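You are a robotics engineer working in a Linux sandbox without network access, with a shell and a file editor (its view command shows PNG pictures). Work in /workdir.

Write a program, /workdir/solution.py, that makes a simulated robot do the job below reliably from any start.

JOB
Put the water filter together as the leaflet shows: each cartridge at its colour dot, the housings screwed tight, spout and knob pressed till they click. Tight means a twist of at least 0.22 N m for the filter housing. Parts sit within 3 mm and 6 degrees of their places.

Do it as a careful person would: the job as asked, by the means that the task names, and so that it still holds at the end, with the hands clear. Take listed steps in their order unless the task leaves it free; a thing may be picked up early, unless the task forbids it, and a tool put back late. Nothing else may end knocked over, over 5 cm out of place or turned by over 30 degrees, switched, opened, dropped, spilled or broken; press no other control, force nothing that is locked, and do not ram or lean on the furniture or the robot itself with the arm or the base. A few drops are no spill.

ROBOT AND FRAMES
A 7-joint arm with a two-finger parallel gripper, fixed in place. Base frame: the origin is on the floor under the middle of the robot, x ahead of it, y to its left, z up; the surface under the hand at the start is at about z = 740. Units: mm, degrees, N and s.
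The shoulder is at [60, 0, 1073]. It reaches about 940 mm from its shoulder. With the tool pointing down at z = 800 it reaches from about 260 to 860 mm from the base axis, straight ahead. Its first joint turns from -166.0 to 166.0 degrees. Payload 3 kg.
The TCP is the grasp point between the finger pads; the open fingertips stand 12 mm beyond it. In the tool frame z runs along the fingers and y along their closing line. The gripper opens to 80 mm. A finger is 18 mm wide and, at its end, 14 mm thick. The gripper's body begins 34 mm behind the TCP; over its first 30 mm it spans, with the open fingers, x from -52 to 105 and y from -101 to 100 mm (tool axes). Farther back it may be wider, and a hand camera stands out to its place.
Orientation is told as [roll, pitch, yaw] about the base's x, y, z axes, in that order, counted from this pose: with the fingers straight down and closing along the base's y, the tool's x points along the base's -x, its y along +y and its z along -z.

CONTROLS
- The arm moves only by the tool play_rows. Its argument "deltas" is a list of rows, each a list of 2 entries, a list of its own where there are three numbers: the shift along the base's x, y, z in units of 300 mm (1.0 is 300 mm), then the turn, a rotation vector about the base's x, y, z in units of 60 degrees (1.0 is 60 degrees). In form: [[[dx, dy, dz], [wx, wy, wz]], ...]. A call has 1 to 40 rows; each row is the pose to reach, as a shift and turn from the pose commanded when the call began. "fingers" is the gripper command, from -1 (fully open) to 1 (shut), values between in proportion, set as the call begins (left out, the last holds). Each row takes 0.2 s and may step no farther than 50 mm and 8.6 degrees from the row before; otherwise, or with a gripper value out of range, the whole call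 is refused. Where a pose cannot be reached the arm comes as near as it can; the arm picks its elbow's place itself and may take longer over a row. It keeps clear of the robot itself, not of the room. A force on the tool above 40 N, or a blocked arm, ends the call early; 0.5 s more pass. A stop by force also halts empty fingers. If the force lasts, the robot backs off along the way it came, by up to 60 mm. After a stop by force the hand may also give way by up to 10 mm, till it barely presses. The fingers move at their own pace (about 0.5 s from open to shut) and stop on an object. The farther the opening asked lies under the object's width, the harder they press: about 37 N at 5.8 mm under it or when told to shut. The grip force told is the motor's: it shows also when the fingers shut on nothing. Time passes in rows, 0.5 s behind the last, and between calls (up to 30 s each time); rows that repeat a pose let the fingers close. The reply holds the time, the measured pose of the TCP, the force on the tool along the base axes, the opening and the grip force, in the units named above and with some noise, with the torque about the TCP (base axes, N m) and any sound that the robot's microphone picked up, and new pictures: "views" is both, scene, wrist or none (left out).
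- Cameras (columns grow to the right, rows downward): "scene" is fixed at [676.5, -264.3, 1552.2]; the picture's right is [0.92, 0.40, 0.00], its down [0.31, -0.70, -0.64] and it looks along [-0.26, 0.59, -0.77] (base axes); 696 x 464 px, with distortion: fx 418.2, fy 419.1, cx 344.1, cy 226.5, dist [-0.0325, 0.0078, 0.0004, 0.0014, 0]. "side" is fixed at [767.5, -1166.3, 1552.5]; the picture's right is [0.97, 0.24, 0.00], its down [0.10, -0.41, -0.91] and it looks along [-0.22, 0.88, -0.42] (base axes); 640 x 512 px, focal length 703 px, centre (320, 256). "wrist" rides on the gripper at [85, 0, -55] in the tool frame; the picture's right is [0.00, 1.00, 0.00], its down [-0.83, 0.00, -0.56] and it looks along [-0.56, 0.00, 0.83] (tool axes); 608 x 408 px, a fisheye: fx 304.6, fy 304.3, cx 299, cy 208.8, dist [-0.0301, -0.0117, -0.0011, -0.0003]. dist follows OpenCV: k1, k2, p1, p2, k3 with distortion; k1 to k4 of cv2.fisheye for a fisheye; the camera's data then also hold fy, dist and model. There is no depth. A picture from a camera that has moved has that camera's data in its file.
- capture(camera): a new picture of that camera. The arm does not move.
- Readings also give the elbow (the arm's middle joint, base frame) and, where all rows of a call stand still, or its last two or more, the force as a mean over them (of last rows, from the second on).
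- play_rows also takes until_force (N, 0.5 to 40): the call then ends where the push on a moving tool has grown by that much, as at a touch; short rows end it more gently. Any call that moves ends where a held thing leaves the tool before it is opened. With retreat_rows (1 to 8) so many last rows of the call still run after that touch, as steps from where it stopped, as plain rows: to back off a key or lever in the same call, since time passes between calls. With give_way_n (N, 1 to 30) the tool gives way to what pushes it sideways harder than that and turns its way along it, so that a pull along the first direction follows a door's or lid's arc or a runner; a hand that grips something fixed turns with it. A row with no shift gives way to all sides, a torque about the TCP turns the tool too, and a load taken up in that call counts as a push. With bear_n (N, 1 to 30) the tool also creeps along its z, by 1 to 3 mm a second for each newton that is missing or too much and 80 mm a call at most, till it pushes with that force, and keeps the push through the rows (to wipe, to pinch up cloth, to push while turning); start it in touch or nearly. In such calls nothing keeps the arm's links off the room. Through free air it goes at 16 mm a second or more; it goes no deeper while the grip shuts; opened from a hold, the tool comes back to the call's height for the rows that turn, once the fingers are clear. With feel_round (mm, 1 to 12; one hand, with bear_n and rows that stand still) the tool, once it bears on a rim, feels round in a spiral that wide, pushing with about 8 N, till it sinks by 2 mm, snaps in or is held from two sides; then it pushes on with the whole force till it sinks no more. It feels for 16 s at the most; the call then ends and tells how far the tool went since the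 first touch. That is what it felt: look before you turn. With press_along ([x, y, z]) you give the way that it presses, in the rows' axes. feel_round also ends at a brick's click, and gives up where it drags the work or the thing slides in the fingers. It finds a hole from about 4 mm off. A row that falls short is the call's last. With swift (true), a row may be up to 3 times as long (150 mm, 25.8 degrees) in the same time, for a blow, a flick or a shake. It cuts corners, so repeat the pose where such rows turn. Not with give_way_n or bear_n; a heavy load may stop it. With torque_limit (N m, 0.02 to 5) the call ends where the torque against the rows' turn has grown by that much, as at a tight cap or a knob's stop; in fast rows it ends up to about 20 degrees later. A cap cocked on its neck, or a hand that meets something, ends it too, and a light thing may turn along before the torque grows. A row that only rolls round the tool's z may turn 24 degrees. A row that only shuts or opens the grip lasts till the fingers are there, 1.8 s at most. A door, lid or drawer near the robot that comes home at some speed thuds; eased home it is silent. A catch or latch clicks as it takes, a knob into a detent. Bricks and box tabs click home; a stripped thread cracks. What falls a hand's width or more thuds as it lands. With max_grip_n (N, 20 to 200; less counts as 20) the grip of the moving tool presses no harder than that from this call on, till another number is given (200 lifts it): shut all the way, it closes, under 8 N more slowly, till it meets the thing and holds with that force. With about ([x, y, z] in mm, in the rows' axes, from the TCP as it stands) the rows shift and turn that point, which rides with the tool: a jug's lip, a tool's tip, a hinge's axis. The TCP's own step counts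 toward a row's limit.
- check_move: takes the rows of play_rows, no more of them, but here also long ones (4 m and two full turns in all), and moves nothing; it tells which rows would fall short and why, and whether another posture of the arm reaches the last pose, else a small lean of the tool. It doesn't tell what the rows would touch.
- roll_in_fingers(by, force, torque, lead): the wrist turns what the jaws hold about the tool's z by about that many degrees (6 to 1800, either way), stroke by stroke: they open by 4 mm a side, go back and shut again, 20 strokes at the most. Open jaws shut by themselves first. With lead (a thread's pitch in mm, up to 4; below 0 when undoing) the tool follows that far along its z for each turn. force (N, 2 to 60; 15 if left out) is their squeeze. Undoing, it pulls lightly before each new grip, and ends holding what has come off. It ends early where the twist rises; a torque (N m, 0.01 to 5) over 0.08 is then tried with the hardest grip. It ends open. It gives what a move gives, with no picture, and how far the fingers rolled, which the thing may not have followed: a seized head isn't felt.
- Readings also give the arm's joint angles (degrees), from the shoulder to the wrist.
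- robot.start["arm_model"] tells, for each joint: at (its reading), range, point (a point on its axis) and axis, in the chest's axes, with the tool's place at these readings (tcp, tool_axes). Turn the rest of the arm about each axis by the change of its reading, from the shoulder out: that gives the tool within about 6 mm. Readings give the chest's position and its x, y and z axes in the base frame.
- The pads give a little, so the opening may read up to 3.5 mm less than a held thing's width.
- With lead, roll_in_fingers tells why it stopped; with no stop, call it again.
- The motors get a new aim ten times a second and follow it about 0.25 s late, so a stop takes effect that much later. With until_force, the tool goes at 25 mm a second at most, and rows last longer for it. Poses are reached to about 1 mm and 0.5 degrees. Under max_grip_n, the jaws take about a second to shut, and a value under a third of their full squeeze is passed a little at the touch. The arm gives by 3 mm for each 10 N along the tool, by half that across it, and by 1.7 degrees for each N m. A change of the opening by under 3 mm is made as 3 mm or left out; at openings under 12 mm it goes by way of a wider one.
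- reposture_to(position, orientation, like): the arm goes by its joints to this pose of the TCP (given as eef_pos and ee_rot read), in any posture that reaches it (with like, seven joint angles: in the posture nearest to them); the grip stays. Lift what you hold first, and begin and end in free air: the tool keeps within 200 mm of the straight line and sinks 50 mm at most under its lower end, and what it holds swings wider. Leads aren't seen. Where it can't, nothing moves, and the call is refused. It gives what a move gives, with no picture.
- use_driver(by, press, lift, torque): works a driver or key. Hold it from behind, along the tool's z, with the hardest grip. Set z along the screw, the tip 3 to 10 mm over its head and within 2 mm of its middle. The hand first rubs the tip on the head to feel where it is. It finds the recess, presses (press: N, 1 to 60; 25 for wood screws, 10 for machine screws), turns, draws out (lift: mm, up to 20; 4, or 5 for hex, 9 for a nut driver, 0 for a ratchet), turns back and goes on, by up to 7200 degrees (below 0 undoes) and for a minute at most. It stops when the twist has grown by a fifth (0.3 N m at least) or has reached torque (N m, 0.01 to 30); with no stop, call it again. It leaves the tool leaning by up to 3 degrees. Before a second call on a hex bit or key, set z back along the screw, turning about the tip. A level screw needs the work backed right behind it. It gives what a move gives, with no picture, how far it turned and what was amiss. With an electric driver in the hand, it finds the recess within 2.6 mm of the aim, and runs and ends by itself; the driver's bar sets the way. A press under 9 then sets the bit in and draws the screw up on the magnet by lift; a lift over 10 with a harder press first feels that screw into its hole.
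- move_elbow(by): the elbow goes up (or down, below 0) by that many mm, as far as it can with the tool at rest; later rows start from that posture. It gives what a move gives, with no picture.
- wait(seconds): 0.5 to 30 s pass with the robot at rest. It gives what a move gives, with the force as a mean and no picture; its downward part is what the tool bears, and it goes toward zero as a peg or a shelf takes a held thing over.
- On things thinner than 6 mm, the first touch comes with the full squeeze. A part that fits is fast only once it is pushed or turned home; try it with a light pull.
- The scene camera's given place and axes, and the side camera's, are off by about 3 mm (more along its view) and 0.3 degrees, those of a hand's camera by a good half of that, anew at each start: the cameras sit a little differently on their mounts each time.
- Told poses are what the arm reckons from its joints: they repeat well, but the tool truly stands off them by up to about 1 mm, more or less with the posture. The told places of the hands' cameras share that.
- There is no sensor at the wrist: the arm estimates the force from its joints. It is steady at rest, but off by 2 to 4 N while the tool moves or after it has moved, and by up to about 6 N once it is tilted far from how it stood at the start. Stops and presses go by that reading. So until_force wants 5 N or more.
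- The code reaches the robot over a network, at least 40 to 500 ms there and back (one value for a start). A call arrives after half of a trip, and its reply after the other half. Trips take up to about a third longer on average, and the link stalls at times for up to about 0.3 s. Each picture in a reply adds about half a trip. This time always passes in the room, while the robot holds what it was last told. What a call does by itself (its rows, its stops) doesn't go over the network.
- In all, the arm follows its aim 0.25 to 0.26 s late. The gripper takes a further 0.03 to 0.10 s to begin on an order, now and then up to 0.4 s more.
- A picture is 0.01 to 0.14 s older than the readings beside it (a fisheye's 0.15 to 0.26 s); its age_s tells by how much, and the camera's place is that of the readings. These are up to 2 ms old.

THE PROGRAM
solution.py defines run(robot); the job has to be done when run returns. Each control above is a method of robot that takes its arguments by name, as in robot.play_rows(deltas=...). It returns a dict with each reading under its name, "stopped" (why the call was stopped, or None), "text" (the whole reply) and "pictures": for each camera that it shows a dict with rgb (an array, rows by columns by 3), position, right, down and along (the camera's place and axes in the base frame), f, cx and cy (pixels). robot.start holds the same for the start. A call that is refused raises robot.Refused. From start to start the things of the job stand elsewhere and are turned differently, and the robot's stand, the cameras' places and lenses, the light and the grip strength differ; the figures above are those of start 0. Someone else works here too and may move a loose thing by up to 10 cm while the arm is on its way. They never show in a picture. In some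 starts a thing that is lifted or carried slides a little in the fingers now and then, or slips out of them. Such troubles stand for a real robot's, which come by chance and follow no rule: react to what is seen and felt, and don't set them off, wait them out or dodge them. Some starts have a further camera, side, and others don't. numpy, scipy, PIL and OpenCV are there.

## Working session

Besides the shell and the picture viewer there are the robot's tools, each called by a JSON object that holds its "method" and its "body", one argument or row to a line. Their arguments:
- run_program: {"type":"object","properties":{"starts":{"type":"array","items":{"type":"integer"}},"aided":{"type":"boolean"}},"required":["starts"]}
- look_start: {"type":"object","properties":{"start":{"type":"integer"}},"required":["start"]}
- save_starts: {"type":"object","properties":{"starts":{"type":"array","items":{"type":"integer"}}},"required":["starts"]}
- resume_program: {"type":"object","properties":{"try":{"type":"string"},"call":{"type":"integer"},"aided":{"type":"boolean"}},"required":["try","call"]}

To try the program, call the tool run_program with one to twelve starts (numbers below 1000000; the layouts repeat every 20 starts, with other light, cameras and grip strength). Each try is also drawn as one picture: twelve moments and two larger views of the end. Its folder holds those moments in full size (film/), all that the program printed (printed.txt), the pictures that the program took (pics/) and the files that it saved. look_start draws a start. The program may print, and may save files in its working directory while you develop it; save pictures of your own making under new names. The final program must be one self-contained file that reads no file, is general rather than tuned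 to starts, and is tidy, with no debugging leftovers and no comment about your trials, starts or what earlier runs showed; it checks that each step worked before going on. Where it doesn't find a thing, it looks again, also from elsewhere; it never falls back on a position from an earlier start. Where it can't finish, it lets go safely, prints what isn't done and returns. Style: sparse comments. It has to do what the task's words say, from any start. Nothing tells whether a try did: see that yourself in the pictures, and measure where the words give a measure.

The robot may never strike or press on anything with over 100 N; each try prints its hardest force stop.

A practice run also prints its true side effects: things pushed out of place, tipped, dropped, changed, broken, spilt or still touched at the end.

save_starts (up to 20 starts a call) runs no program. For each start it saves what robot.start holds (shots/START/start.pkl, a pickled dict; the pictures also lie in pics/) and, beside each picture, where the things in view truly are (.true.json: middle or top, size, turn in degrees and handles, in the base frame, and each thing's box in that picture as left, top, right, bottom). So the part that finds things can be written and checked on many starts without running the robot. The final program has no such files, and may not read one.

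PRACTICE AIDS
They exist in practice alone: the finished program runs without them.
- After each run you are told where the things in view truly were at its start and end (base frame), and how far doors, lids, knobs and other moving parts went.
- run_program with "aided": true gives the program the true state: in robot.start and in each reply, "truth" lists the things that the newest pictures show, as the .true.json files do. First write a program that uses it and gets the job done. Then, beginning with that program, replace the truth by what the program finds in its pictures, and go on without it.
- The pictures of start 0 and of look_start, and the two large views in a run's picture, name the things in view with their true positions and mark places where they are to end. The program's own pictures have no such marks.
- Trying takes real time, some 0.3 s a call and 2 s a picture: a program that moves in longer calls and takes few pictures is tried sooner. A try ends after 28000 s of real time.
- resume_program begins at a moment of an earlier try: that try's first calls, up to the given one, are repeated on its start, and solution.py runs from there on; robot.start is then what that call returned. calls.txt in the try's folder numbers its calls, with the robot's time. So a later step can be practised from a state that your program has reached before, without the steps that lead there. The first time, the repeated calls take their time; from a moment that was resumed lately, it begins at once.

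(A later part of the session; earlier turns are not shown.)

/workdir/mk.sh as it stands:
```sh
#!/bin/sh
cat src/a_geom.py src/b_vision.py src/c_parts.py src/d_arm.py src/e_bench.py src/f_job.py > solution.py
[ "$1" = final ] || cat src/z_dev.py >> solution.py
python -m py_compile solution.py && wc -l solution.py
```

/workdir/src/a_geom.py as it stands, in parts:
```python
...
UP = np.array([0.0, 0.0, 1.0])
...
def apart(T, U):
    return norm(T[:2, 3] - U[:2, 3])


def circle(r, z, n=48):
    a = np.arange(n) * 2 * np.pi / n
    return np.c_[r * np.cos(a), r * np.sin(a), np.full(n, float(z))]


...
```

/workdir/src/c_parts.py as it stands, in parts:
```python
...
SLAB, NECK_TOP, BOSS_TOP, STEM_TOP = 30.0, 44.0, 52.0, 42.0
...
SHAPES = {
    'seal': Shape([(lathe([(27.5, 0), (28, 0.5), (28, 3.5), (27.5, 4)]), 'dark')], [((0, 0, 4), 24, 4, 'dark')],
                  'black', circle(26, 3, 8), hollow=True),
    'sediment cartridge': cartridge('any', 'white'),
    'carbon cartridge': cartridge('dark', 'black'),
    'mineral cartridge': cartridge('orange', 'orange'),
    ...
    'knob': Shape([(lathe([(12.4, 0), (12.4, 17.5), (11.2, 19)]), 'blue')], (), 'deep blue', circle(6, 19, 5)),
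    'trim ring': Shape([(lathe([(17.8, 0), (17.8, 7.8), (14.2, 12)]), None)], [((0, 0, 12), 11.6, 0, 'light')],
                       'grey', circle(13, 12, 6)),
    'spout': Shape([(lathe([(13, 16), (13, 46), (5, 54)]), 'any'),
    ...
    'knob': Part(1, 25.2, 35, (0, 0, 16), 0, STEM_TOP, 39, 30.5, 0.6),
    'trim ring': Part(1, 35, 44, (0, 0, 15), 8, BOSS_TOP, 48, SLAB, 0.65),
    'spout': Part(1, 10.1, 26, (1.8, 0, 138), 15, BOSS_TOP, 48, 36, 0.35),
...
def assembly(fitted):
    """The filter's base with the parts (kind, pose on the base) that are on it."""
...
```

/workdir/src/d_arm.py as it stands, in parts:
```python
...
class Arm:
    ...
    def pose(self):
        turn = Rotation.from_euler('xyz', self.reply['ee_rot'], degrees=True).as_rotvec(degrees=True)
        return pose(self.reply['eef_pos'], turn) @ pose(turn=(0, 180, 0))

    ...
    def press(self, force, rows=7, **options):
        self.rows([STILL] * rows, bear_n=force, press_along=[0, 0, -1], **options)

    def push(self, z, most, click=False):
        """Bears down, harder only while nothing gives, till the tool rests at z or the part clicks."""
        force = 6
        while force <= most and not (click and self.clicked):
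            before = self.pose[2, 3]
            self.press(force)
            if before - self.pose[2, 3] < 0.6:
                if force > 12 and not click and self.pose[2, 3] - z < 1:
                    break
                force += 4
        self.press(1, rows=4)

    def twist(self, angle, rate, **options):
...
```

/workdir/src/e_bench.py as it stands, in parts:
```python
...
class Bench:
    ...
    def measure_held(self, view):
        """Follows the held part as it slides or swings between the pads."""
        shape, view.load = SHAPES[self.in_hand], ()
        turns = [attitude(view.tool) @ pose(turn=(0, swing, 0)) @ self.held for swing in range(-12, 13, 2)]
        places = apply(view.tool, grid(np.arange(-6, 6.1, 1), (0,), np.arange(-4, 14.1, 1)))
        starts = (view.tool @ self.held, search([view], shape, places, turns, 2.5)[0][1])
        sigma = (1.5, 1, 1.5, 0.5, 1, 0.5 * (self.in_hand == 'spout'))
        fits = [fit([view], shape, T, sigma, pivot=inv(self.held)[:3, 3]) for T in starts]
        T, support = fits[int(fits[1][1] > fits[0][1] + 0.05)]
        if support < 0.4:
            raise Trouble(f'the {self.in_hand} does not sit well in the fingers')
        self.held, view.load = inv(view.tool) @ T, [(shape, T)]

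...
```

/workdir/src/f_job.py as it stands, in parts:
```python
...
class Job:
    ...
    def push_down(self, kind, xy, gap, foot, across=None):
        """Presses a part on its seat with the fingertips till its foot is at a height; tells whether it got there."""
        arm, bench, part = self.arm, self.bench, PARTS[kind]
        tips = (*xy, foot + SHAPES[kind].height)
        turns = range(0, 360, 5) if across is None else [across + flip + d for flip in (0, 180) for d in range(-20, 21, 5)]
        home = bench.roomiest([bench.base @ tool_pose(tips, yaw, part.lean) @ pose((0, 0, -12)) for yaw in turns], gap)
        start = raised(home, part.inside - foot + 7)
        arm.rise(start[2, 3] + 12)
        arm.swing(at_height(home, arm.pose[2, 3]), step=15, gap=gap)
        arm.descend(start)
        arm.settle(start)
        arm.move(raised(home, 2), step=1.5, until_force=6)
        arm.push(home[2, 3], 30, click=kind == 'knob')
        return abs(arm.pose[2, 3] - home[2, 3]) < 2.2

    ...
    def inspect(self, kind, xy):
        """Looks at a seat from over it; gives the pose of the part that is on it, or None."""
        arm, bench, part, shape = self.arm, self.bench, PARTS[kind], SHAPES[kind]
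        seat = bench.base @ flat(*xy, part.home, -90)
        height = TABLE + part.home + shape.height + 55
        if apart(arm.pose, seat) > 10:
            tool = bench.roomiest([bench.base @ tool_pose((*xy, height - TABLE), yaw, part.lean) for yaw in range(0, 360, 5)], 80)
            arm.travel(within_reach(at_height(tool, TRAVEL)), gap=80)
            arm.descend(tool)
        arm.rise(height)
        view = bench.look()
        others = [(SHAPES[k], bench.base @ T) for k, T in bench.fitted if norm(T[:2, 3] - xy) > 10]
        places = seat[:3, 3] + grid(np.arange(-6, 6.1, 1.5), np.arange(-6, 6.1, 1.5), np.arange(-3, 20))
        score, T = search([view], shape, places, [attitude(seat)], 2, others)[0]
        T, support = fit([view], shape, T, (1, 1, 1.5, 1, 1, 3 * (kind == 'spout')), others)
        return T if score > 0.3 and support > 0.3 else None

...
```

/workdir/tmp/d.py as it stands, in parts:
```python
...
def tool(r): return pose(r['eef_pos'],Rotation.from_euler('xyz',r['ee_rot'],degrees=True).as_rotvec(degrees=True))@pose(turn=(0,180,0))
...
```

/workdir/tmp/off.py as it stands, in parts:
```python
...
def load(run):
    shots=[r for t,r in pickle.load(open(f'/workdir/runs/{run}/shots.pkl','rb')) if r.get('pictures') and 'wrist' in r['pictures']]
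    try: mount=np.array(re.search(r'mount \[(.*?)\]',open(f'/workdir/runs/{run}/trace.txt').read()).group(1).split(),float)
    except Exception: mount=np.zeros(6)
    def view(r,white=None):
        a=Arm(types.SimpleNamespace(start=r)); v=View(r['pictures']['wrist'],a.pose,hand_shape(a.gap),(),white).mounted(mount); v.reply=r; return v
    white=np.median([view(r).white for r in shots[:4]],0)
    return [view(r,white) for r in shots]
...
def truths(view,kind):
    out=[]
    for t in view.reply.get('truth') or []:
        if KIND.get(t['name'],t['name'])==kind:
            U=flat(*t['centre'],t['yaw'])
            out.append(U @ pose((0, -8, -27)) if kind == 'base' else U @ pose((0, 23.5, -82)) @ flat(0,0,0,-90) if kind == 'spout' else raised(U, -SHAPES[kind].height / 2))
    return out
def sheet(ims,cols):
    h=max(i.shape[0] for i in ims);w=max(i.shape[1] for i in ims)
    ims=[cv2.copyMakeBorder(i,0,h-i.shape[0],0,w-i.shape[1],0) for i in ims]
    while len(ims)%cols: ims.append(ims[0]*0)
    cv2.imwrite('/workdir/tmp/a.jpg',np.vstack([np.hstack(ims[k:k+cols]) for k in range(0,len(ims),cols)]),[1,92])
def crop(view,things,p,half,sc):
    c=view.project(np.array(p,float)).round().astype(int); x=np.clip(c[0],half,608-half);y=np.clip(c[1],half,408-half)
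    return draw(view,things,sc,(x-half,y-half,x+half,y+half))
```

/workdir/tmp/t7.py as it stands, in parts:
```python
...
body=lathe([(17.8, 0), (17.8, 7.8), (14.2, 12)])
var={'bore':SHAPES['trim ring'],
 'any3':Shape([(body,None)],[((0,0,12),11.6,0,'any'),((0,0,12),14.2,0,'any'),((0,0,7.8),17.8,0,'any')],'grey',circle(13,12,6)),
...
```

View /workdir/tmp/a.jpg

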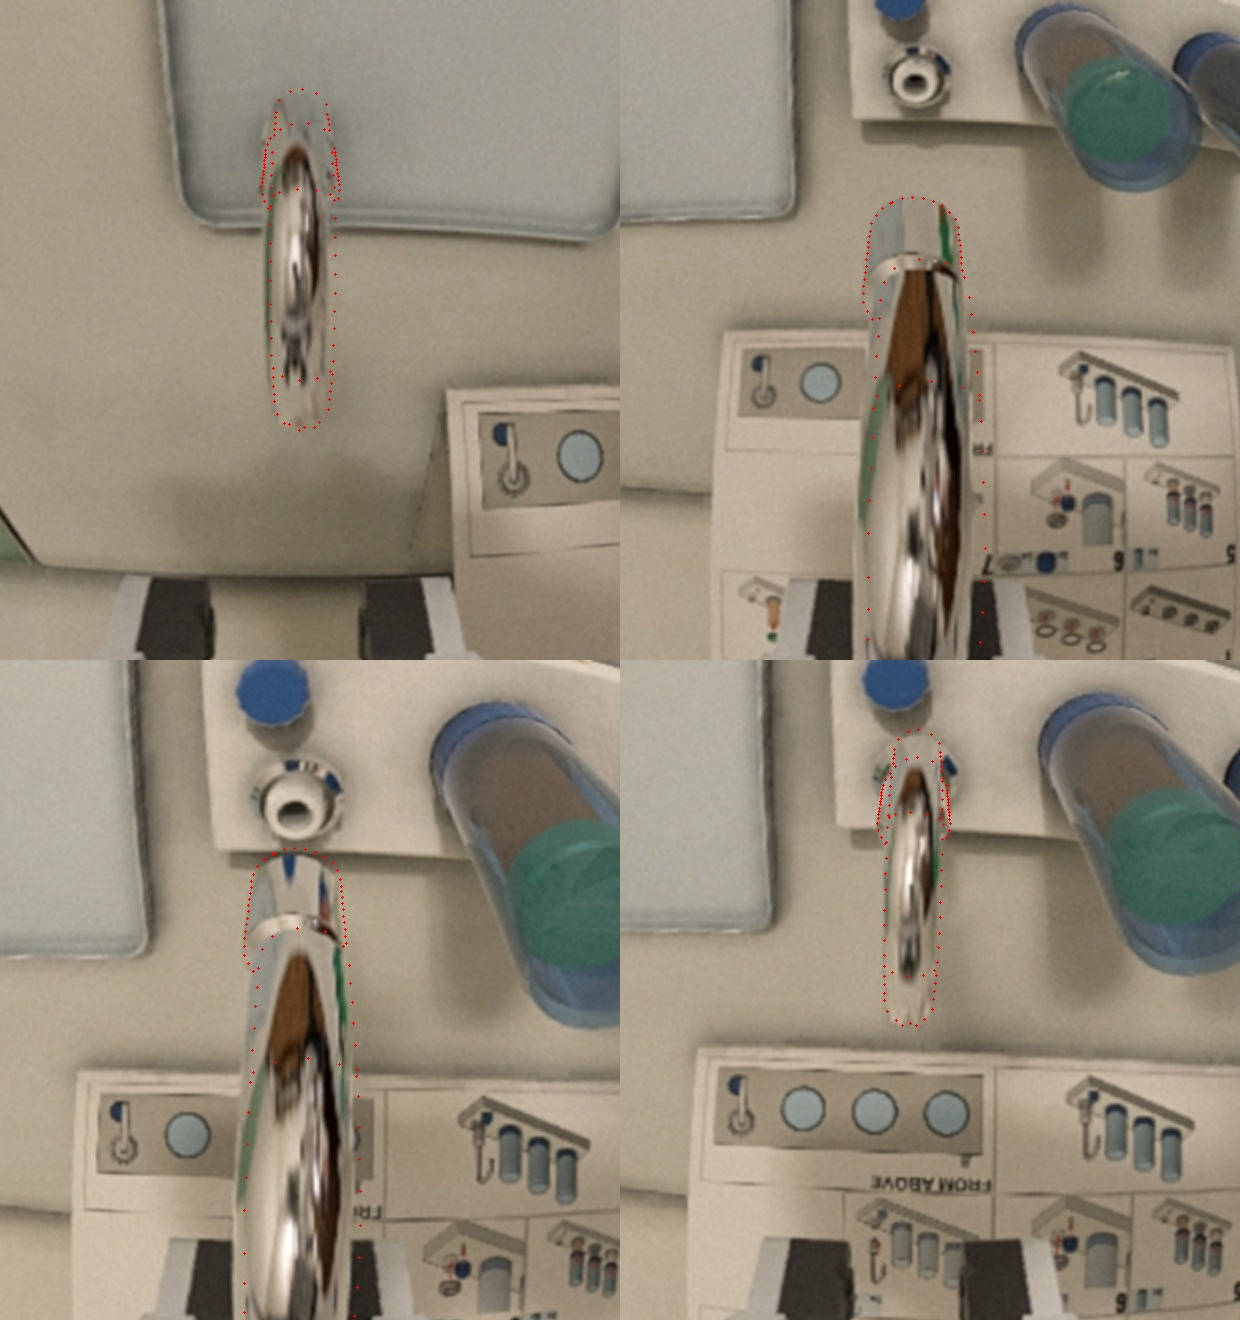

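```bash
cd /workdir/tmp && sed -i "s/^var={'bore':SHAPES\['trim ring'\],/var={'mixs':Shape([(body,'any')],[((0,0,12),11.6,0,'light'),((0,0,12),14.2,0,'any'),((0,0,7.8),17.8,0,'any')],'grey',circle(13,12,6)),/; /^ 'any3':/d" t7.py && python t7.py
```

```text
025_start11 90 | mixs 0.63 0.68 [ 1.2 -1.2  0.7] 0.0 | any3s 0.62 0.49 [ 3.4  5.8 -0.4] 0.3 | mix 0.64 0.75 [ 1.1 -1.3  0.8] 0.2
025_start11 91 | mixs 0.66 0.79 [-0.3 -1.4  1.1] 0.4 | any3s 0.66 0.79 [-0.3 -1.4  1.1] 0.4 | mix 0.72 0.87 [ 0.4 -1.2  0.5] 0.2
025_start11 92 | mixs 0.44 0.77 [ 2.3 -0.5  0.2] 0.4 | any3s 0.57 0.88 [ 2.3 -0.6  0.2] 0.4 | mix 0.37 0.68 [ 2.3 -0.5  0.2] 0.5
025_start11 93 | mixs 0.48 0.78 [1.9 0.1 0.1] 1.4 | any3s 0.65 0.90 [1.8 0.  0.1] 1.4 | mix 0.37 0.72 [ 1.2 -0.  -0.3] 1.2
025_start11 94 | mixs 0.54 0.75 [1.8 0.1 0.8] 0.8 | any3s 0.64 0.82 [2.3 0.  1.4] 0.7 | mix 0.56 0.75 [1.8 0.1 0.6] 0.5
mixs [(0.77, 0.38, 72), (0.59, 0.81, 2), (0.46, 0.45, 252), (0.36, 0.22, 232), (0.27, 0.32, 124), (0.25, 0.37, 207)]
any3s [(0.75, 0.39, 72), (0.64, 0.64, 3), (0.43, 0.42, 248), (0.36, 0.13, 224), (0.33, 0.22, 47), (0.31, 0.22, 232)]
mix [(0.76, 0.36, 72), (0.64, 0.88, 2), (0.5, 0.41, 248), (0.41, 0.11, 234), (0.28, 0.31, 137), (0.28, 0.38, 246)]
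025_start17 87 | mixs 0.60 0.47 [-5.  -0.5 -0.6] 0.1 | any3s 0.59 0.68 [-0.1 -0.1  0.6] 0.1 | mix 0.62 0.76 [-0.2 -0.   0.6] 0.0
025_start17 88 | mixs 0.68 0.78 [-0.7  0.4  0.7] 0.1 | any3s 0.68 0.78 [-0.7  0.4  0.7] 0.1 | mix 0.73 0.86 [-0.4  0.2  0.5] 0.2
025_start17 89 | mixs 0.51 0.73 [ 1.2 -1.4  1.1] 0.4 | any3s 0.48 0.81 [ 1.3 -1.5  1.1] 0.4 | mix 0.47 0.74 [ 1.6 -1.6  1.3] 0.6
025_start17 90 | mixs 0.61 0.82 [ 1.2 -1.1  0.1] 0.6 | any3s 0.64 0.86 [ 1.2 -1.1  0.1] 0.6 | mix 0.54 0.77 [ 0.1 -0.4 -0.6] 0.7
025_start17 91 | mixs 0.63 0.75 [ 0.2 -0.7  0.2] 0.5 | any3s 0.67 0.80 [ 0.2 -0.6  0.1] 0.6 | mix 0.64 0.77 [ 0.4 -0.8  0.6] 0.2
mixs [(0.76, 0.38, 70), (0.61, 0.9, 2), (0.41, 0.24, 248), (0.4, 0.37, 298), (0.33, 0.37, 241), (0.29, 0.37, 94)]
any3s [(0.71, 0.38, 70), (0.66, 0.74, 4), (0.44, 0.41, 298), (0.36, 0.24, 248), (0.34, 0.19, 45), (0.34, 0.33, 108)]
mix [(0.77, 0.34, 70), (0.63, 0.95, 2), (0.46, 0.17, 251), (0.38, 0.4, 241), (0.36, 0.36, 298), (0.3, 0.35, 244)]
```

```bash
cd /workdir && python - <<'E'
import re
def sub(f,a,b):
    s=open(f).read(); assert s.count(a)==1,(f,a,s.count(a)); open(f,'w').write(s.replace(a,b))
sub('src/c_parts.py',"""None)], [((0, 0, 12), 11.6, 0, 'light')],
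                       'grey', circle(13, 12, 6)),""","""None)],
                       [((0, 0, 12), 11.6, 0, 'light'), ((0, 0, 12), 14.2, 0, 'any'), ((0, 0, 7.8), 17.8, 0, 'any')]),""")
sub('src/c_parts.py',"8, BOSS_TOP, 48, SLAB, 0.65)","8, BOSS_TOP, 48, SLAB, 0.5)")
sub('src/e_bench.py',"fits[0][1] + 0.05","fits[0][1] + 0.15")
sub('src/d_arm.py',"""till the tool rests at z or the part clicks.\"\"\"""","""till the tool rests at z or the part clicks; gives its height.\"\"\"""")
sub('src/d_arm.py',"""        self.press(1, rows=4)
""","""        lowest = self.pose[2, 3]
        self.press(1, rows=4)
        return lowest
""")
sub('src/d_arm.py',"self.pose[2, 3] - z < 1:","self.pose[2, 3] - z < 1.5:")
sub('src/f_job.py',"""        arm.push(home[2, 3], 30, click=kind == 'knob')
        return abs(arm.pose[2, 3] - home[2, 3]) < 2.2""","""        return abs(arm.push(home[2, 3], 30, click=kind == 'knob') - home[2, 3]) < 2.5""")
sub('src/f_job.py',"""if norm(T[:2, 3] - xy) > 10]
        places""","""if norm(T[:2, 3] - xy) > 10]
        others += [(assembly([]), bench.base)] if kind == 'trim ring' else []
        places""")
E
./mk.sh
```

```text
1152 solution.py
```

{"method": "run_program", "body": {
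  "starts": [0,1,2,3,4,5],
  "aided": true
}}

```text
start 0: the program ran to its end; ended at 1580 s after 712 calls; force stops 0; side effects: none; picture: runs/026_start0/film.png
truly, at the start (base frame, mm): water filter base middle [497.0, 378.0, 767.0], turned -41.0 degrees; housing seal middle [200.0, 460.0, 754.0], turned 54.0 degrees; sediment cartridge middle [208.0, 683.0, 794.0], turned 54.0 degrees; cartridge cap middle [174.0, 536.0, 750.0], turned 54.0 degrees; housing seal middle [254.0, 535.0, 754.0], turned 54.0 degrees; carbon cartridge middle [99.0, 534.0, 794.0], turned 54.0 degrees; cartridge cap middle [228.0, 611.0, 750.0], turned 54.0 degrees; housing seal middle [309.0, 609.0, 754.0], turned 54.0 degrees; mineral cartridge middle [153.0, 608.0, 794.0], turned 54.0 degrees; cartridge cap middle [269.0, 666.0, 750.0], turned 54.0 degrees; spout trim ring middle [618.0, 1.0, 750.0], turned 45.0 degrees; filter housing middle [562.0, 76.0, 805.0], turned 45.0 degrees; filter housing middle [627.0, 141.0, 805.0], turned 45.0 degrees; filter housing middle [692.0, 205.0, 805.0], turned 45.0 degrees; swivel spout middle [754.0, 128.0, 828.0], turned -45.0 degrees; valve knob middle [664.0, 46.0, 753.0], turned 45.0 degrees
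truly, at the end (base frame, mm): water filter base middle [497.0, 378.0, 767.0], turned -41.0 degrees; housing seal middle [398.0, 455.0, 772.0], turned -15.0 degrees; sediment cartridge middle [398.0, 455.0, 820.0], turned 11.0 degrees; cartridge cap middle [398.0, 455.0, 868.0], turned -21.0 degrees; housing seal middle [465.0, 396.0, 772.0], turned -76.0 degrees; carbon cartridge middle [466.0, 396.0, 820.0], turned -28.0 degrees; cartridge cap middle [466.0, 396.0, 868.0], turned -14.0 degrees; housing seal middle [533.0, 336.0, 772.0], turned -67.0 degrees; mineral cartridge middle [533.0, 336.0, 820.0], turned -22.0 degrees; cartridge cap middle [533.0, 337.0, 867.0], turned 38.0 degrees; spout trim ring middle [605.0, 298.0, 776.0], turned -117.0 degrees; filter housing middle [397.0, 454.0, 835.0], turned 74.0 degrees; filter housing middle [465.0, 395.0, 835.0], turned 120.0 degrees; filter housing middle [533.0, 336.0, 835.0], turned 62.0 degrees; swivel spout middle [591.0, 280.0, 858.0], turned -41.0 degrees; valve knob middle [581.0, 257.0, 780.0], turned 148.0 degrees
Trying the trim ring again: the trim ring is not home on its seat.
The water filter is put together.
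cpu 61 looks 104

start 1: the program ran to its end; ended at 1713 s after 742 calls; force stops 0; side effects: none; picture: runs/026_start1/film.png
truly, at the start (base frame, mm): water filter base middle [472.0, -135.0, 767.0], turned -93.0 degrees; housing seal middle [367.0, 128.0, 754.0], turned -1.0 degrees; sediment cartridge middle [554.0, 248.0, 794.0], turned -1.0 degrees; cartridge cap middle [415.0, 193.0, 750.0], turned -1.0 degrees; housing seal middle [459.0, 126.0, 754.0], turned -1.0 degrees; carbon cartridge middle [370.0, 253.0, 794.0], turned -1.0 degrees; cartridge cap middle [507.0, 190.0, 750.0], turned -1.0 degrees; housing seal middle [551.0, 123.0, 754.0], turned -1.0 degrees; mineral cartridge middle [462.0, 251.0, 794.0], turned -1.0 degrees; cartridge cap middle [576.0, 189.0, 750.0], turned -1.0 degrees; spout trim ring middle [340.0, -485.0, 750.0], turned 0.0 degrees; filter housing middle [353.0, -392.0, 805.0], turned 0.0 degrees; filter housing middle [445.0, -392.0, 805.0], turned 0.0 degrees; filter housing middle [537.0, -392.0, 805.0], turned 0.0 degrees; swivel spout middle [526.0, -490.0, 828.0], turned -90.0 degrees; valve knob middle [405.0, -485.0, 753.0], turned 0.0 degrees
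truly, at the end (base frame, mm): water filter base middle [471.0, -136.0, 767.0], turned -93.0 degrees; housing seal middle [471.0, -11.0, 772.0], turned -69.0 degrees; sediment cartridge middle [470.0, -11.0, 820.0], turned -46.0 degrees; cartridge cap middle [470.0, -11.0, 867.0], turned -74.0 degrees; housing seal middle [466.0, -101.0, 772.0], turned -132.0 degrees; carbon cartridge middle [466.0, -101.0, 820.0], turned -85.0 degrees; cartridge cap middle [460.0, -192.0, 867.0], turned 40.0 degrees; housing seal middle [460.0, -192.0, 772.0], turned -141.0 degrees; mineral cartridge middle [460.0, -191.0, 820.0], turned -80.0 degrees; cartridge cap middle [465.0, -102.0, 867.0], turned 0.0 degrees; spout trim ring middle [475.0, -271.0, 776.0], turned 151.0 degrees; filter housing middle [470.0, -11.0, 835.0], turned 39.0 degrees; filter housing middle [465.0, -101.0, 835.0], turned -14.0 degrees; filter housing middle [460.0, -191.0, 835.0], turned 9.0 degrees; swivel spout middle [451.0, -270.0, 858.0], turned -94.0 degrees; valve knob middle [428.0, -277.0, 780.0], turned 95.0 degrees
The water filter is put together.
cpu 49 looks 99

start 2: the program ran to its end; ended at 1625 s after 717 calls; force stops 0; side effects: none; picture: runs/026_start2/film.png
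truly, at the start (base frame, mm): water filter base middle [412.0, 299.0, 767.0], turned -42.0 degrees; housing seal middle [126.0, 438.0, 754.0], turned 39.0 degrees; sediment cartridge middle [191.0, 651.0, 794.0], turned 39.0 degrees; cartridge cap middle [121.0, 518.0, 750.0], turned 39.0 degrees; housing seal middle [198.0, 495.0, 754.0], turned 39.0 degrees; carbon cartridge middle [48.0, 536.0, 794.0], turned 39.0 degrees; cartridge cap middle [192.0, 576.0, 750.0], turned 39.0 degrees; housing seal middle [270.0, 553.0, 754.0], turned 39.0 degrees; mineral cartridge middle [120.0, 593.0, 794.0], turned 39.0 degrees; cartridge cap middle [246.0, 619.0, 750.0], turned 39.0 degrees; spout trim ring middle [583.0, -32.0, 750.0], turned 45.0 degrees; filter housing middle [527.0, 43.0, 805.0], turned 45.0 degrees; filter housing middle [592.0, 108.0, 805.0], turned 45.0 degrees; filter housing middle [657.0, 173.0, 805.0], turned 45.0 degrees; swivel spout middle [719.0, 96.0, 828.0], turned -45.0 degrees; valve knob middle [629.0, 14.0, 753.0], turned 45.0 degrees
truly, at the end (base frame, mm): water filter base middle [416.0, 296.0, 767.0], turned -42.0 degrees; housing seal middle [319.0, 375.0, 772.0], turned -19.0 degrees; sediment cartridge middle [319.0, 375.0, 820.0], turned 16.0 degrees; cartridge cap middle [319.0, 375.0, 867.0], turned -24.0 degrees; housing seal middle [385.0, 314.0, 772.0], turned -70.0 degrees; carbon cartridge middle [385.0, 314.0, 820.0], turned 5.0 degrees; cartridge cap middle [385.0, 314.0, 867.0], turned -13.0 degrees; housing seal middle [452.0, 254.0, 772.0], turned -90.0 degrees; mineral cartridge middle [450.0, 253.0, 820.0], turned -44.0 degrees; cartridge cap middle [451.0, 253.0, 867.0], turned 37.0 degrees; spout trim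 ring middle [524.0, 214.0, 776.0], turned -158.0 degrees; filter housing middle [318.0, 374.0, 835.0], turned 88.0 degrees; filter housing middle [385.0, 314.0, 835.0], turned 33.0 degrees; filter housing middle [451.0, 253.0, 835.0], turned 58.0 degrees; swivel spout middle [508.0, 197.0, 858.0], turned -42.0 degrees; valve knob middle [498.0, 174.0, 780.0], turned 143.0 degrees
The water filter is put together.
cpu 49 looks 95

start 3: the program ran to its end; ended at 1499 s after 715 calls; force stops 0; side effects: none; picture: runs/026_start3/film.png
truly, at the start (base frame, mm): water filter base middle [471.0, 352.0, 767.0], turned -46.0 degrees; housing seal middle [191.0, 461.0, 754.0], turned 42.0 degrees; sediment cartridge middle [245.0, 677.0, 794.0], turned 42.0 degrees; cartridge cap middle [181.0, 541.0, 750.0], turned 42.0 degrees; housing seal middle [259.0, 522.0, 754.0], turned 42.0 degrees; carbon cartridge middle [107.0, 554.0, 794.0], turned 42.0 degrees; cartridge cap middle [250.0, 602.0, 750.0], turned 42.0 degrees; housing seal middle [328.0, 584.0, 754.0], turned 42.0 degrees; mineral cartridge middle [176.0, 616.0, 794.0], turned 42.0 degrees; cartridge cap middle [301.0, 648.0, 750.0], turned 42.0 degrees; spout trim ring middle [618.0, 2.0, 750.0], turned 45.0 degrees; filter housing middle [562.0, 78.0, 805.0], turned 45.0 degrees; filter housing middle [628.0, 142.0, 805.0], turned 45.0 degrees; filter housing middle [693.0, 207.0, 805.0], turned 45.0 degrees; swivel spout middle [754.0, 130.0, 828.0], turned -45.0 degrees; valve knob middle [665.0, 48.0, 753.0], turned 45.0 degrees
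truly, at the end (base frame, mm): water filter base middle [471.0, 352.0, 767.0], turned -45.0 degrees; housing seal middle [377.0, 436.0, 772.0], turned -20.0 degrees; sediment cartridge middle [377.0, 436.0, 820.0], turned 9.0 degrees; cartridge cap middle [377.0, 437.0, 867.0], turned -9.0 degrees; housing seal middle [441.0, 372.0, 772.0], turned -22.0 degrees; carbon cartridge middle [441.0, 372.0, 820.0], turned 6.0 degrees; cartridge cap middle [441.0, 372.0, 868.0], turned -21.0 degrees; housing seal middle [505.0, 307.0, 772.0], turned -71.0 degrees; mineral cartridge middle [504.0, 308.0, 820.0], turned -40.0 degrees; cartridge cap middle [504.0, 308.0, 867.0], turned 31.0 degrees; spout trim ring middle [573.0, 264.0, 776.0], turned -162.0 degrees; filter housing middle [377.0, 435.0, 835.0], turned 83.0 degrees; filter housing middle [440.0, 371.0, 835.0], turned 113.0 degrees; filter housing middle [504.0, 307.0, 835.0], turned 56.0 degrees; swivel spout middle [557.0, 248.0, 858.0], turned -46.0 degrees; valve knob middle [546.0, 226.0, 780.0], turned 145.0 degrees
Trying the trim ring again: the trim ring is not home on its seat.
The water filter is put together.
cpu 53 looks 99

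start 4: the program ran to its end; ended at 1934 s after 745 calls; force stops 0; side effects: none; picture: runs/026_start4/film.png
truly, at the start (base frame, mm): water filter base middle [444.0, 399.0, 767.0], turned -43.0 degrees; housing seal middle [160.0, 502.0, 754.0], turned 52.0 degrees; sediment cartridge middle [173.0, 724.0, 794.0], turned 52.0 degrees; cartridge cap middle [136.0, 579.0, 750.0], turned 52.0 degrees; housing seal middle [216.0, 575.0, 754.0], turned 52.0 degrees; carbon cartridge middle [61.0, 579.0, 794.0], turned 52.0 degrees; cartridge cap middle [192.0, 652.0, 750.0], turned 52.0 degrees; housing seal middle [272.0, 648.0, 754.0], turned 52.0 degrees; mineral cartridge middle [117.0, 652.0, 794.0], turned 52.0 degrees; cartridge cap middle [234.0, 707.0, 750.0], turned 52.0 degrees; spout trim ring middle [583.0, 39.0, 750.0], turned 45.0 degrees; filter housing middle [527.0, 114.0, 805.0], turned 45.0 degrees; filter housing middle [592.0, 179.0, 805.0], turned 45.0 degrees; filter housing middle [657.0, 244.0, 805.0], turned 45.0 degrees; swivel spout middle [719.0, 167.0, 828.0], turned -45.0 degrees; valve knob middle [629.0, 85.0, 753.0], turned 45.0 degrees
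truly, at the end (base frame, mm): water filter base middle [444.0, 398.0, 767.0], turned -43.0 degrees; housing seal middle [347.0, 477.0, 772.0], turned -5.0 degrees; sediment cartridge middle [347.0, 478.0, 821.0], turned 14.0 degrees; cartridge cap middle [347.0, 478.0, 868.0], turned -86.0 degrees; housing seal middle [413.0, 416.0, 772.0], turned -16.0 degrees; carbon cartridge middle [413.0, 417.0, 820.0], turned 10.0 degrees; cartridge cap middle [413.0, 417.0, 867.0], turned -11.0 degrees; housing seal middle [479.0, 355.0, 772.0], turned -77.0 degrees; mineral cartridge middle [479.0, 355.0, 820.0], turned -30.0 degrees; cartridge cap middle [480.0, 356.0, 867.0], turned 35.0 degrees; spout trim ring middle [550.0, 315.0, 776.0], turned -160.0 degrees; filter housing middle [346.0, 477.0, 835.0], turned 85.0 degrees; filter housing middle [413.0, 416.0, 835.0], turned 109.0 degrees; filter housing middle [479.0, 355.0, 835.0], turned 60.0 degrees; swivel spout middle [535.0, 298.0, 858.0], turned -43.0 degrees; valve knob middle [525.0, 275.0, 780.0], turned 147.0 degrees
Trying the trim ring again: the trim ring is not home on its seat.
Trying the trim ring again: the trim ring is not home on its seat.
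Trying the trim ring again: the trim ring is not home on its seat.
Trying the trim ring again: the trim ring is not home on its seat.
Trying the trim ring again: the trim ring is not home on its seat.
The water filter is put together.
cpu 75 looks 115

start 5: the program ran to its end; ended at 1540 s after 710 calls; force stops 0; side effects: none; picture: runs/026_start5/film.png
truly, at the start (base frame, mm): water filter base middle [440.0, 397.0, 767.0], turned -43.0 degrees; housing seal middle [149.0, 508.0, 754.0], turned 46.0 degrees; sediment cartridge middle [188.0, 727.0, 794.0], turned 46.0 degrees; cartridge cap middle [134.0, 587.0, 750.0], turned 46.0 degrees; housing seal middle [213.0, 573.0, 754.0], turned 46.0 degrees; carbon cartridge middle [59.0, 595.0, 794.0], turned 46.0 degrees; cartridge cap middle [198.0, 652.0, 750.0], turned 46.0 degrees; housing seal middle [277.0, 639.0, 754.0], turned 46.0 degrees; mineral cartridge middle [124.0, 661.0, 794.0], turned 46.0 degrees; cartridge cap middle [246.0, 702.0, 750.0], turned 46.0 degrees; spout trim ring middle [583.0, 39.0, 750.0], turned 45.0 degrees; filter housing middle [527.0, 114.0, 805.0], turned 45.0 degrees; filter housing middle [592.0, 179.0, 805.0], turned 45.0 degrees; filter housing middle [657.0, 244.0, 805.0], turned 45.0 degrees; swivel spout middle [719.0, 167.0, 828.0], turned -45.0 degrees; valve knob middle [629.0, 85.0, 753.0], turned 45.0 degrees
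truly, at the end (base frame, mm): water filter base middle [438.0, 397.0, 767.0], turned -43.0 degrees; housing seal middle [341.0, 477.0, 772.0], turned -6.0 degrees; sediment cartridge middle [341.0, 477.0, 820.0], turned 21.0 degrees; cartridge cap middle [341.0, 477.0, 867.0], turned -2.0 degrees; housing seal middle [408.0, 416.0, 772.0], turned -18.0 degrees; carbon cartridge middle [408.0, 416.0, 820.0], turned 52.0 degrees; cartridge cap middle [408.0, 416.0, 868.0], turned -13.0 degrees; housing seal middle [474.0, 355.0, 772.0], turned -79.0 degrees; mineral cartridge middle [474.0, 355.0, 820.0], turned -39.0 degrees; cartridge cap middle [474.0, 355.0, 867.0], turned 38.0 degrees; spout trim ring middle [544.0, 314.0, 776.0], turned -162.0 degrees; filter housing middle [341.0, 476.0, 835.0], turned 85.0 degrees; filter housing middle [407.0, 415.0, 835.0], turned 110.0 degrees; filter housing middle [473.0, 354.0, 835.0], turned 62.0 degrees; swivel spout middle [529.0, 297.0, 858.0], turned -43.0 degrees; valve knob middle [519.0, 274.0, 780.0], turned 141.0 degrees
Trying the trim ring again: the trim ring is not home on its seat.
The water filter is put together.
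cpu 50 looks 98
```

```bash
cd /workdir; for r in runs/026*; do echo $r; grep -B2 "SEAT trim" $r/trace.txt | grep -v "^--" | grep -v SEAT| cut -c1-130 | head -6; done; echo; grep -h "SEAT" runs/026*/trace.txt | python -c "
import sys,re,numpy as np,collections
d=collections.defaultdict(list)
for l in sys.stdin:
    m=re.match(r'\s*SEAT (.*?) \[(.*)\]',l)
    if m: d[m[1]].append([float(x) for x in re.split('[ |]',m[2])])
for k,v in d.items():
    v=np.array(v); print(k,len(v),'min',v.min(0),'max',v.max(0))
"; grep -h "HEARD\|STOP" runs/026*/trace.txt | sed 's/.*\(HEARD.*\|STOP.*\)/\1/' | sed 's/[0-9.]\+/N/g' | sort | uniq -c
```

```text
runs/026_start0
   search trim ring 0.40 [610.3 297.4 775.0|0.0 0.0 -131]
   fit trim ring [608.0 297.5 773.3|-0.6 0.2 -131] moved [1.3 -1.8 -1.7|0.2 -0.6 0] sup 0.67 err [3.0, -0.5, 3.3] tilt 0
   search trim ring 0.46 [607.6 296.0 772.0|0.0 0.0 -131]
   fit trim ring [606.4 296.5 771.8|-0.3 0.1 -131] moved [0.5 -1.3 -0.2|0.1 -0.3 0] sup 0.68 err [1.4, -1.5, 1.8] tilt 0
   search trim ring 0.46 [607.6 296.0 772.0|0.0 0.0 -131]
   fit trim ring [606.5 296.4 771.9|-0.3 0.1 -131] moved [0.4 -1.2 -0.1|0.1 -0.2 0] sup 0.66 err [1.5, -1.6, 1.9] tilt 0
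runs/026_start1
   search trim ring 0.42 [480.7 -272.7 770.0|0.0 0.0 177]
   fit trim ring [480.2 -272.5 770.0|-0.0 0.9 177] moved [0.5 -0.1 -0.0|0.1 -0.8 0] sup 0.37 err [5.2, -1.5, -0.0] tilt 0
runs/026_start2
   search trim ring 0.46 [527.0 212.7 773.0|0.0 0.0 -132]
   fit trim ring [525.5 212.6 772.0|-0.1 -0.1 -132] moved [1.1 -1.0 -1.0|0.1 0.0 -0] sup 0.82 err [1.5, -1.4, 2.0] tilt 0
runs/026_start3
   search trim ring 0.43 [577.8 261.9 776.0|0.0 0.0 -135]
   fit trim ring [577.0 262.7 775.7|-0.6 0.9 -135] moved [0.0 -1.1 -0.3|-0.2 -1.0 -0] sup 0.51 err [4.0, -1.3, 5.7] tilt 0
   search trim ring 0.45 [574.4 260.9 773.0|0.0 0.0 -135]
   fit trim ring [573.8 262.2 772.2|-0.3 0.1 -135] moved [-0.5 -1.3 -0.8|0.1 -0.3 0] sup 0.77 err [0.8, -1.8, 2.2] tilt 0
   search trim ring 0.44 [574.4 260.9 773.0|0.0 0.0 -135]
   fit trim ring [573.8 262.2 772.2|-0.3 0.1 -135] moved [-0.5 -1.3 -0.8|0.1 -0.2 0] sup 0.78 err [0.8, -1.8, 2.2] tilt 0
runs/026_start4
   search trim ring 0.44 [555.7 315.3 775.0|0.0 0.0 -133]
   fit trim ring [552.9 314.8 773.1|-0.7 -0.2 -133] moved [2.3 -1.7 -1.9|0.6 -0.4 0] sup 0.70 err [2.9, -0.2, 3.1] tilt 0
   search trim ring 0.42 [556.7 312.3 777.0|0.0 0.0 -133]
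   fit trim ring [556.5 312.2 777.8|-0.1 0.1 -133] moved [0.2 -0.0 0.8|-0.0 -0.2 -0] sup 0.42 err [6.5, -2.8, 7.8] tilt 0
   search trim ring 0.43 [556.7 312.3 777.0|0.0 0.0 -133]
   fit trim ring [556.9 312.0 777.9|0.9 0.7 -133] moved [0.1 0.4 0.9|-1.1 0.2 0] sup 0.44 err [6.9, -3.0, 7.9] tilt 0
runs/026_start5
   search trim ring 0.39 [550.8 313.3 777.0|0.0 0.0 -133]
   fit trim ring [551.0 313.5 777.4|-0.4 -0.8 -133] moved [-0.2 0.0 0.4|0.8 0.2 -0] sup 0.39 err [7.0, -0.5, 7.4] tilt 0
   search trim ring 0.44 [548.9 310.6 776.0|0.0 0.0 -133]
   fit trim ring [546.2 312.7 773.2|-1.0 0.3 -133] moved [0.3 -3.5 -2.8|0.5 -1.0 0] sup 0.67 err [2.2, -1.3, 3.2] tilt 0
   search trim ring 0.45 [545.9 312.1 772.0|0.0 0.0 -133]
   fit trim ring [544.9 313.5 771.8|-0.1 -0.1 -133] moved [-0.3 -1.7 -0.2|0.1 -0.0 0] sup 0.73 err [0.9, -0.5, 1.8] tilt 0

seal 18 min [-1.4 -1.   0.   0.6 -0.4 -0. ] max [-0.3  1.2  1.   1.5  0.2 -0. ]
sediment cartridge 6 min [-2.5 -0.5 -1.2 -0.3 -0.1 -0. ] max [-0.7  0.7  1.2  0.7  0.2 -0. ]
carbon cartridge 6 min [-1.7 -0.9 -0.6 -0.2 -0.2 -0. ] max [-0.9  0.5  0.8  0.6  0.2 -0. ]
mineral cartridge 6 min [-2.   0.1 -0.6  0.1 -0.3  0. ] max [-0.8  0.6 -0.   0.8 -0.1  0. ]
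cap 18 min [-2.2 -1.5  0.1 -0.4 -0.4  0. ] max [1.2 0.9 1.5 0.7 0.4 0. ]
housing 18 min [-0.7 -1.3 -2.  -0.9 -1.   0. ] max [2.5 0.9 2.1 0.6 0.6 0. ]
knob 6 min [-0.8 -1.2 -2.4 -0.2  0.2 -0. ] max [ 0.1 -0.1 -1.3  0.1  0.3 -0. ]
trim ring 22 min [-4.  -0.4 -0.  -1.1 -1.   0. ] max [1.6 6.9 8.8 0.8 0.2 0. ]
spout 6 min [-5.  -0.1 -3.5 -0.5 -0.2 -1. ] max [-1.8  2.   1.   0.2  0.3  0. ]
     12 HEARD snap
     24 STOP row N: the torque grew by the amount asked
     75 STOP row N: touch
```

```bash
cd /workdir/tmp && cat > t9.py <<'E'
from off import *
ims=[]
for run in ('026_start0','026_start1','026_start3','026_start4','026_start5','026_start2'):
    V=load(run)
    idx=[i for i,v in enumerate(V) if truths(v,'trim ring') and apart(truths(v,'trim ring')[0],v.tool)<6 and abs(truths(v,'trim ring')[0][2,3]-770)<2 and v.tool[2,3]<860]
    i=idx[0]; T=truths(V[i],'trim ring')[0]
    ims+= [crop(V[i],[],T[:3,3]+6*UP,50,3),crop(V[i],[(SHAPES['trim ring'],T)],T[:3,3]+6*UP,50,3)]
sheet(ims,4)
E
python t9.py
```

```text
(no output)
```

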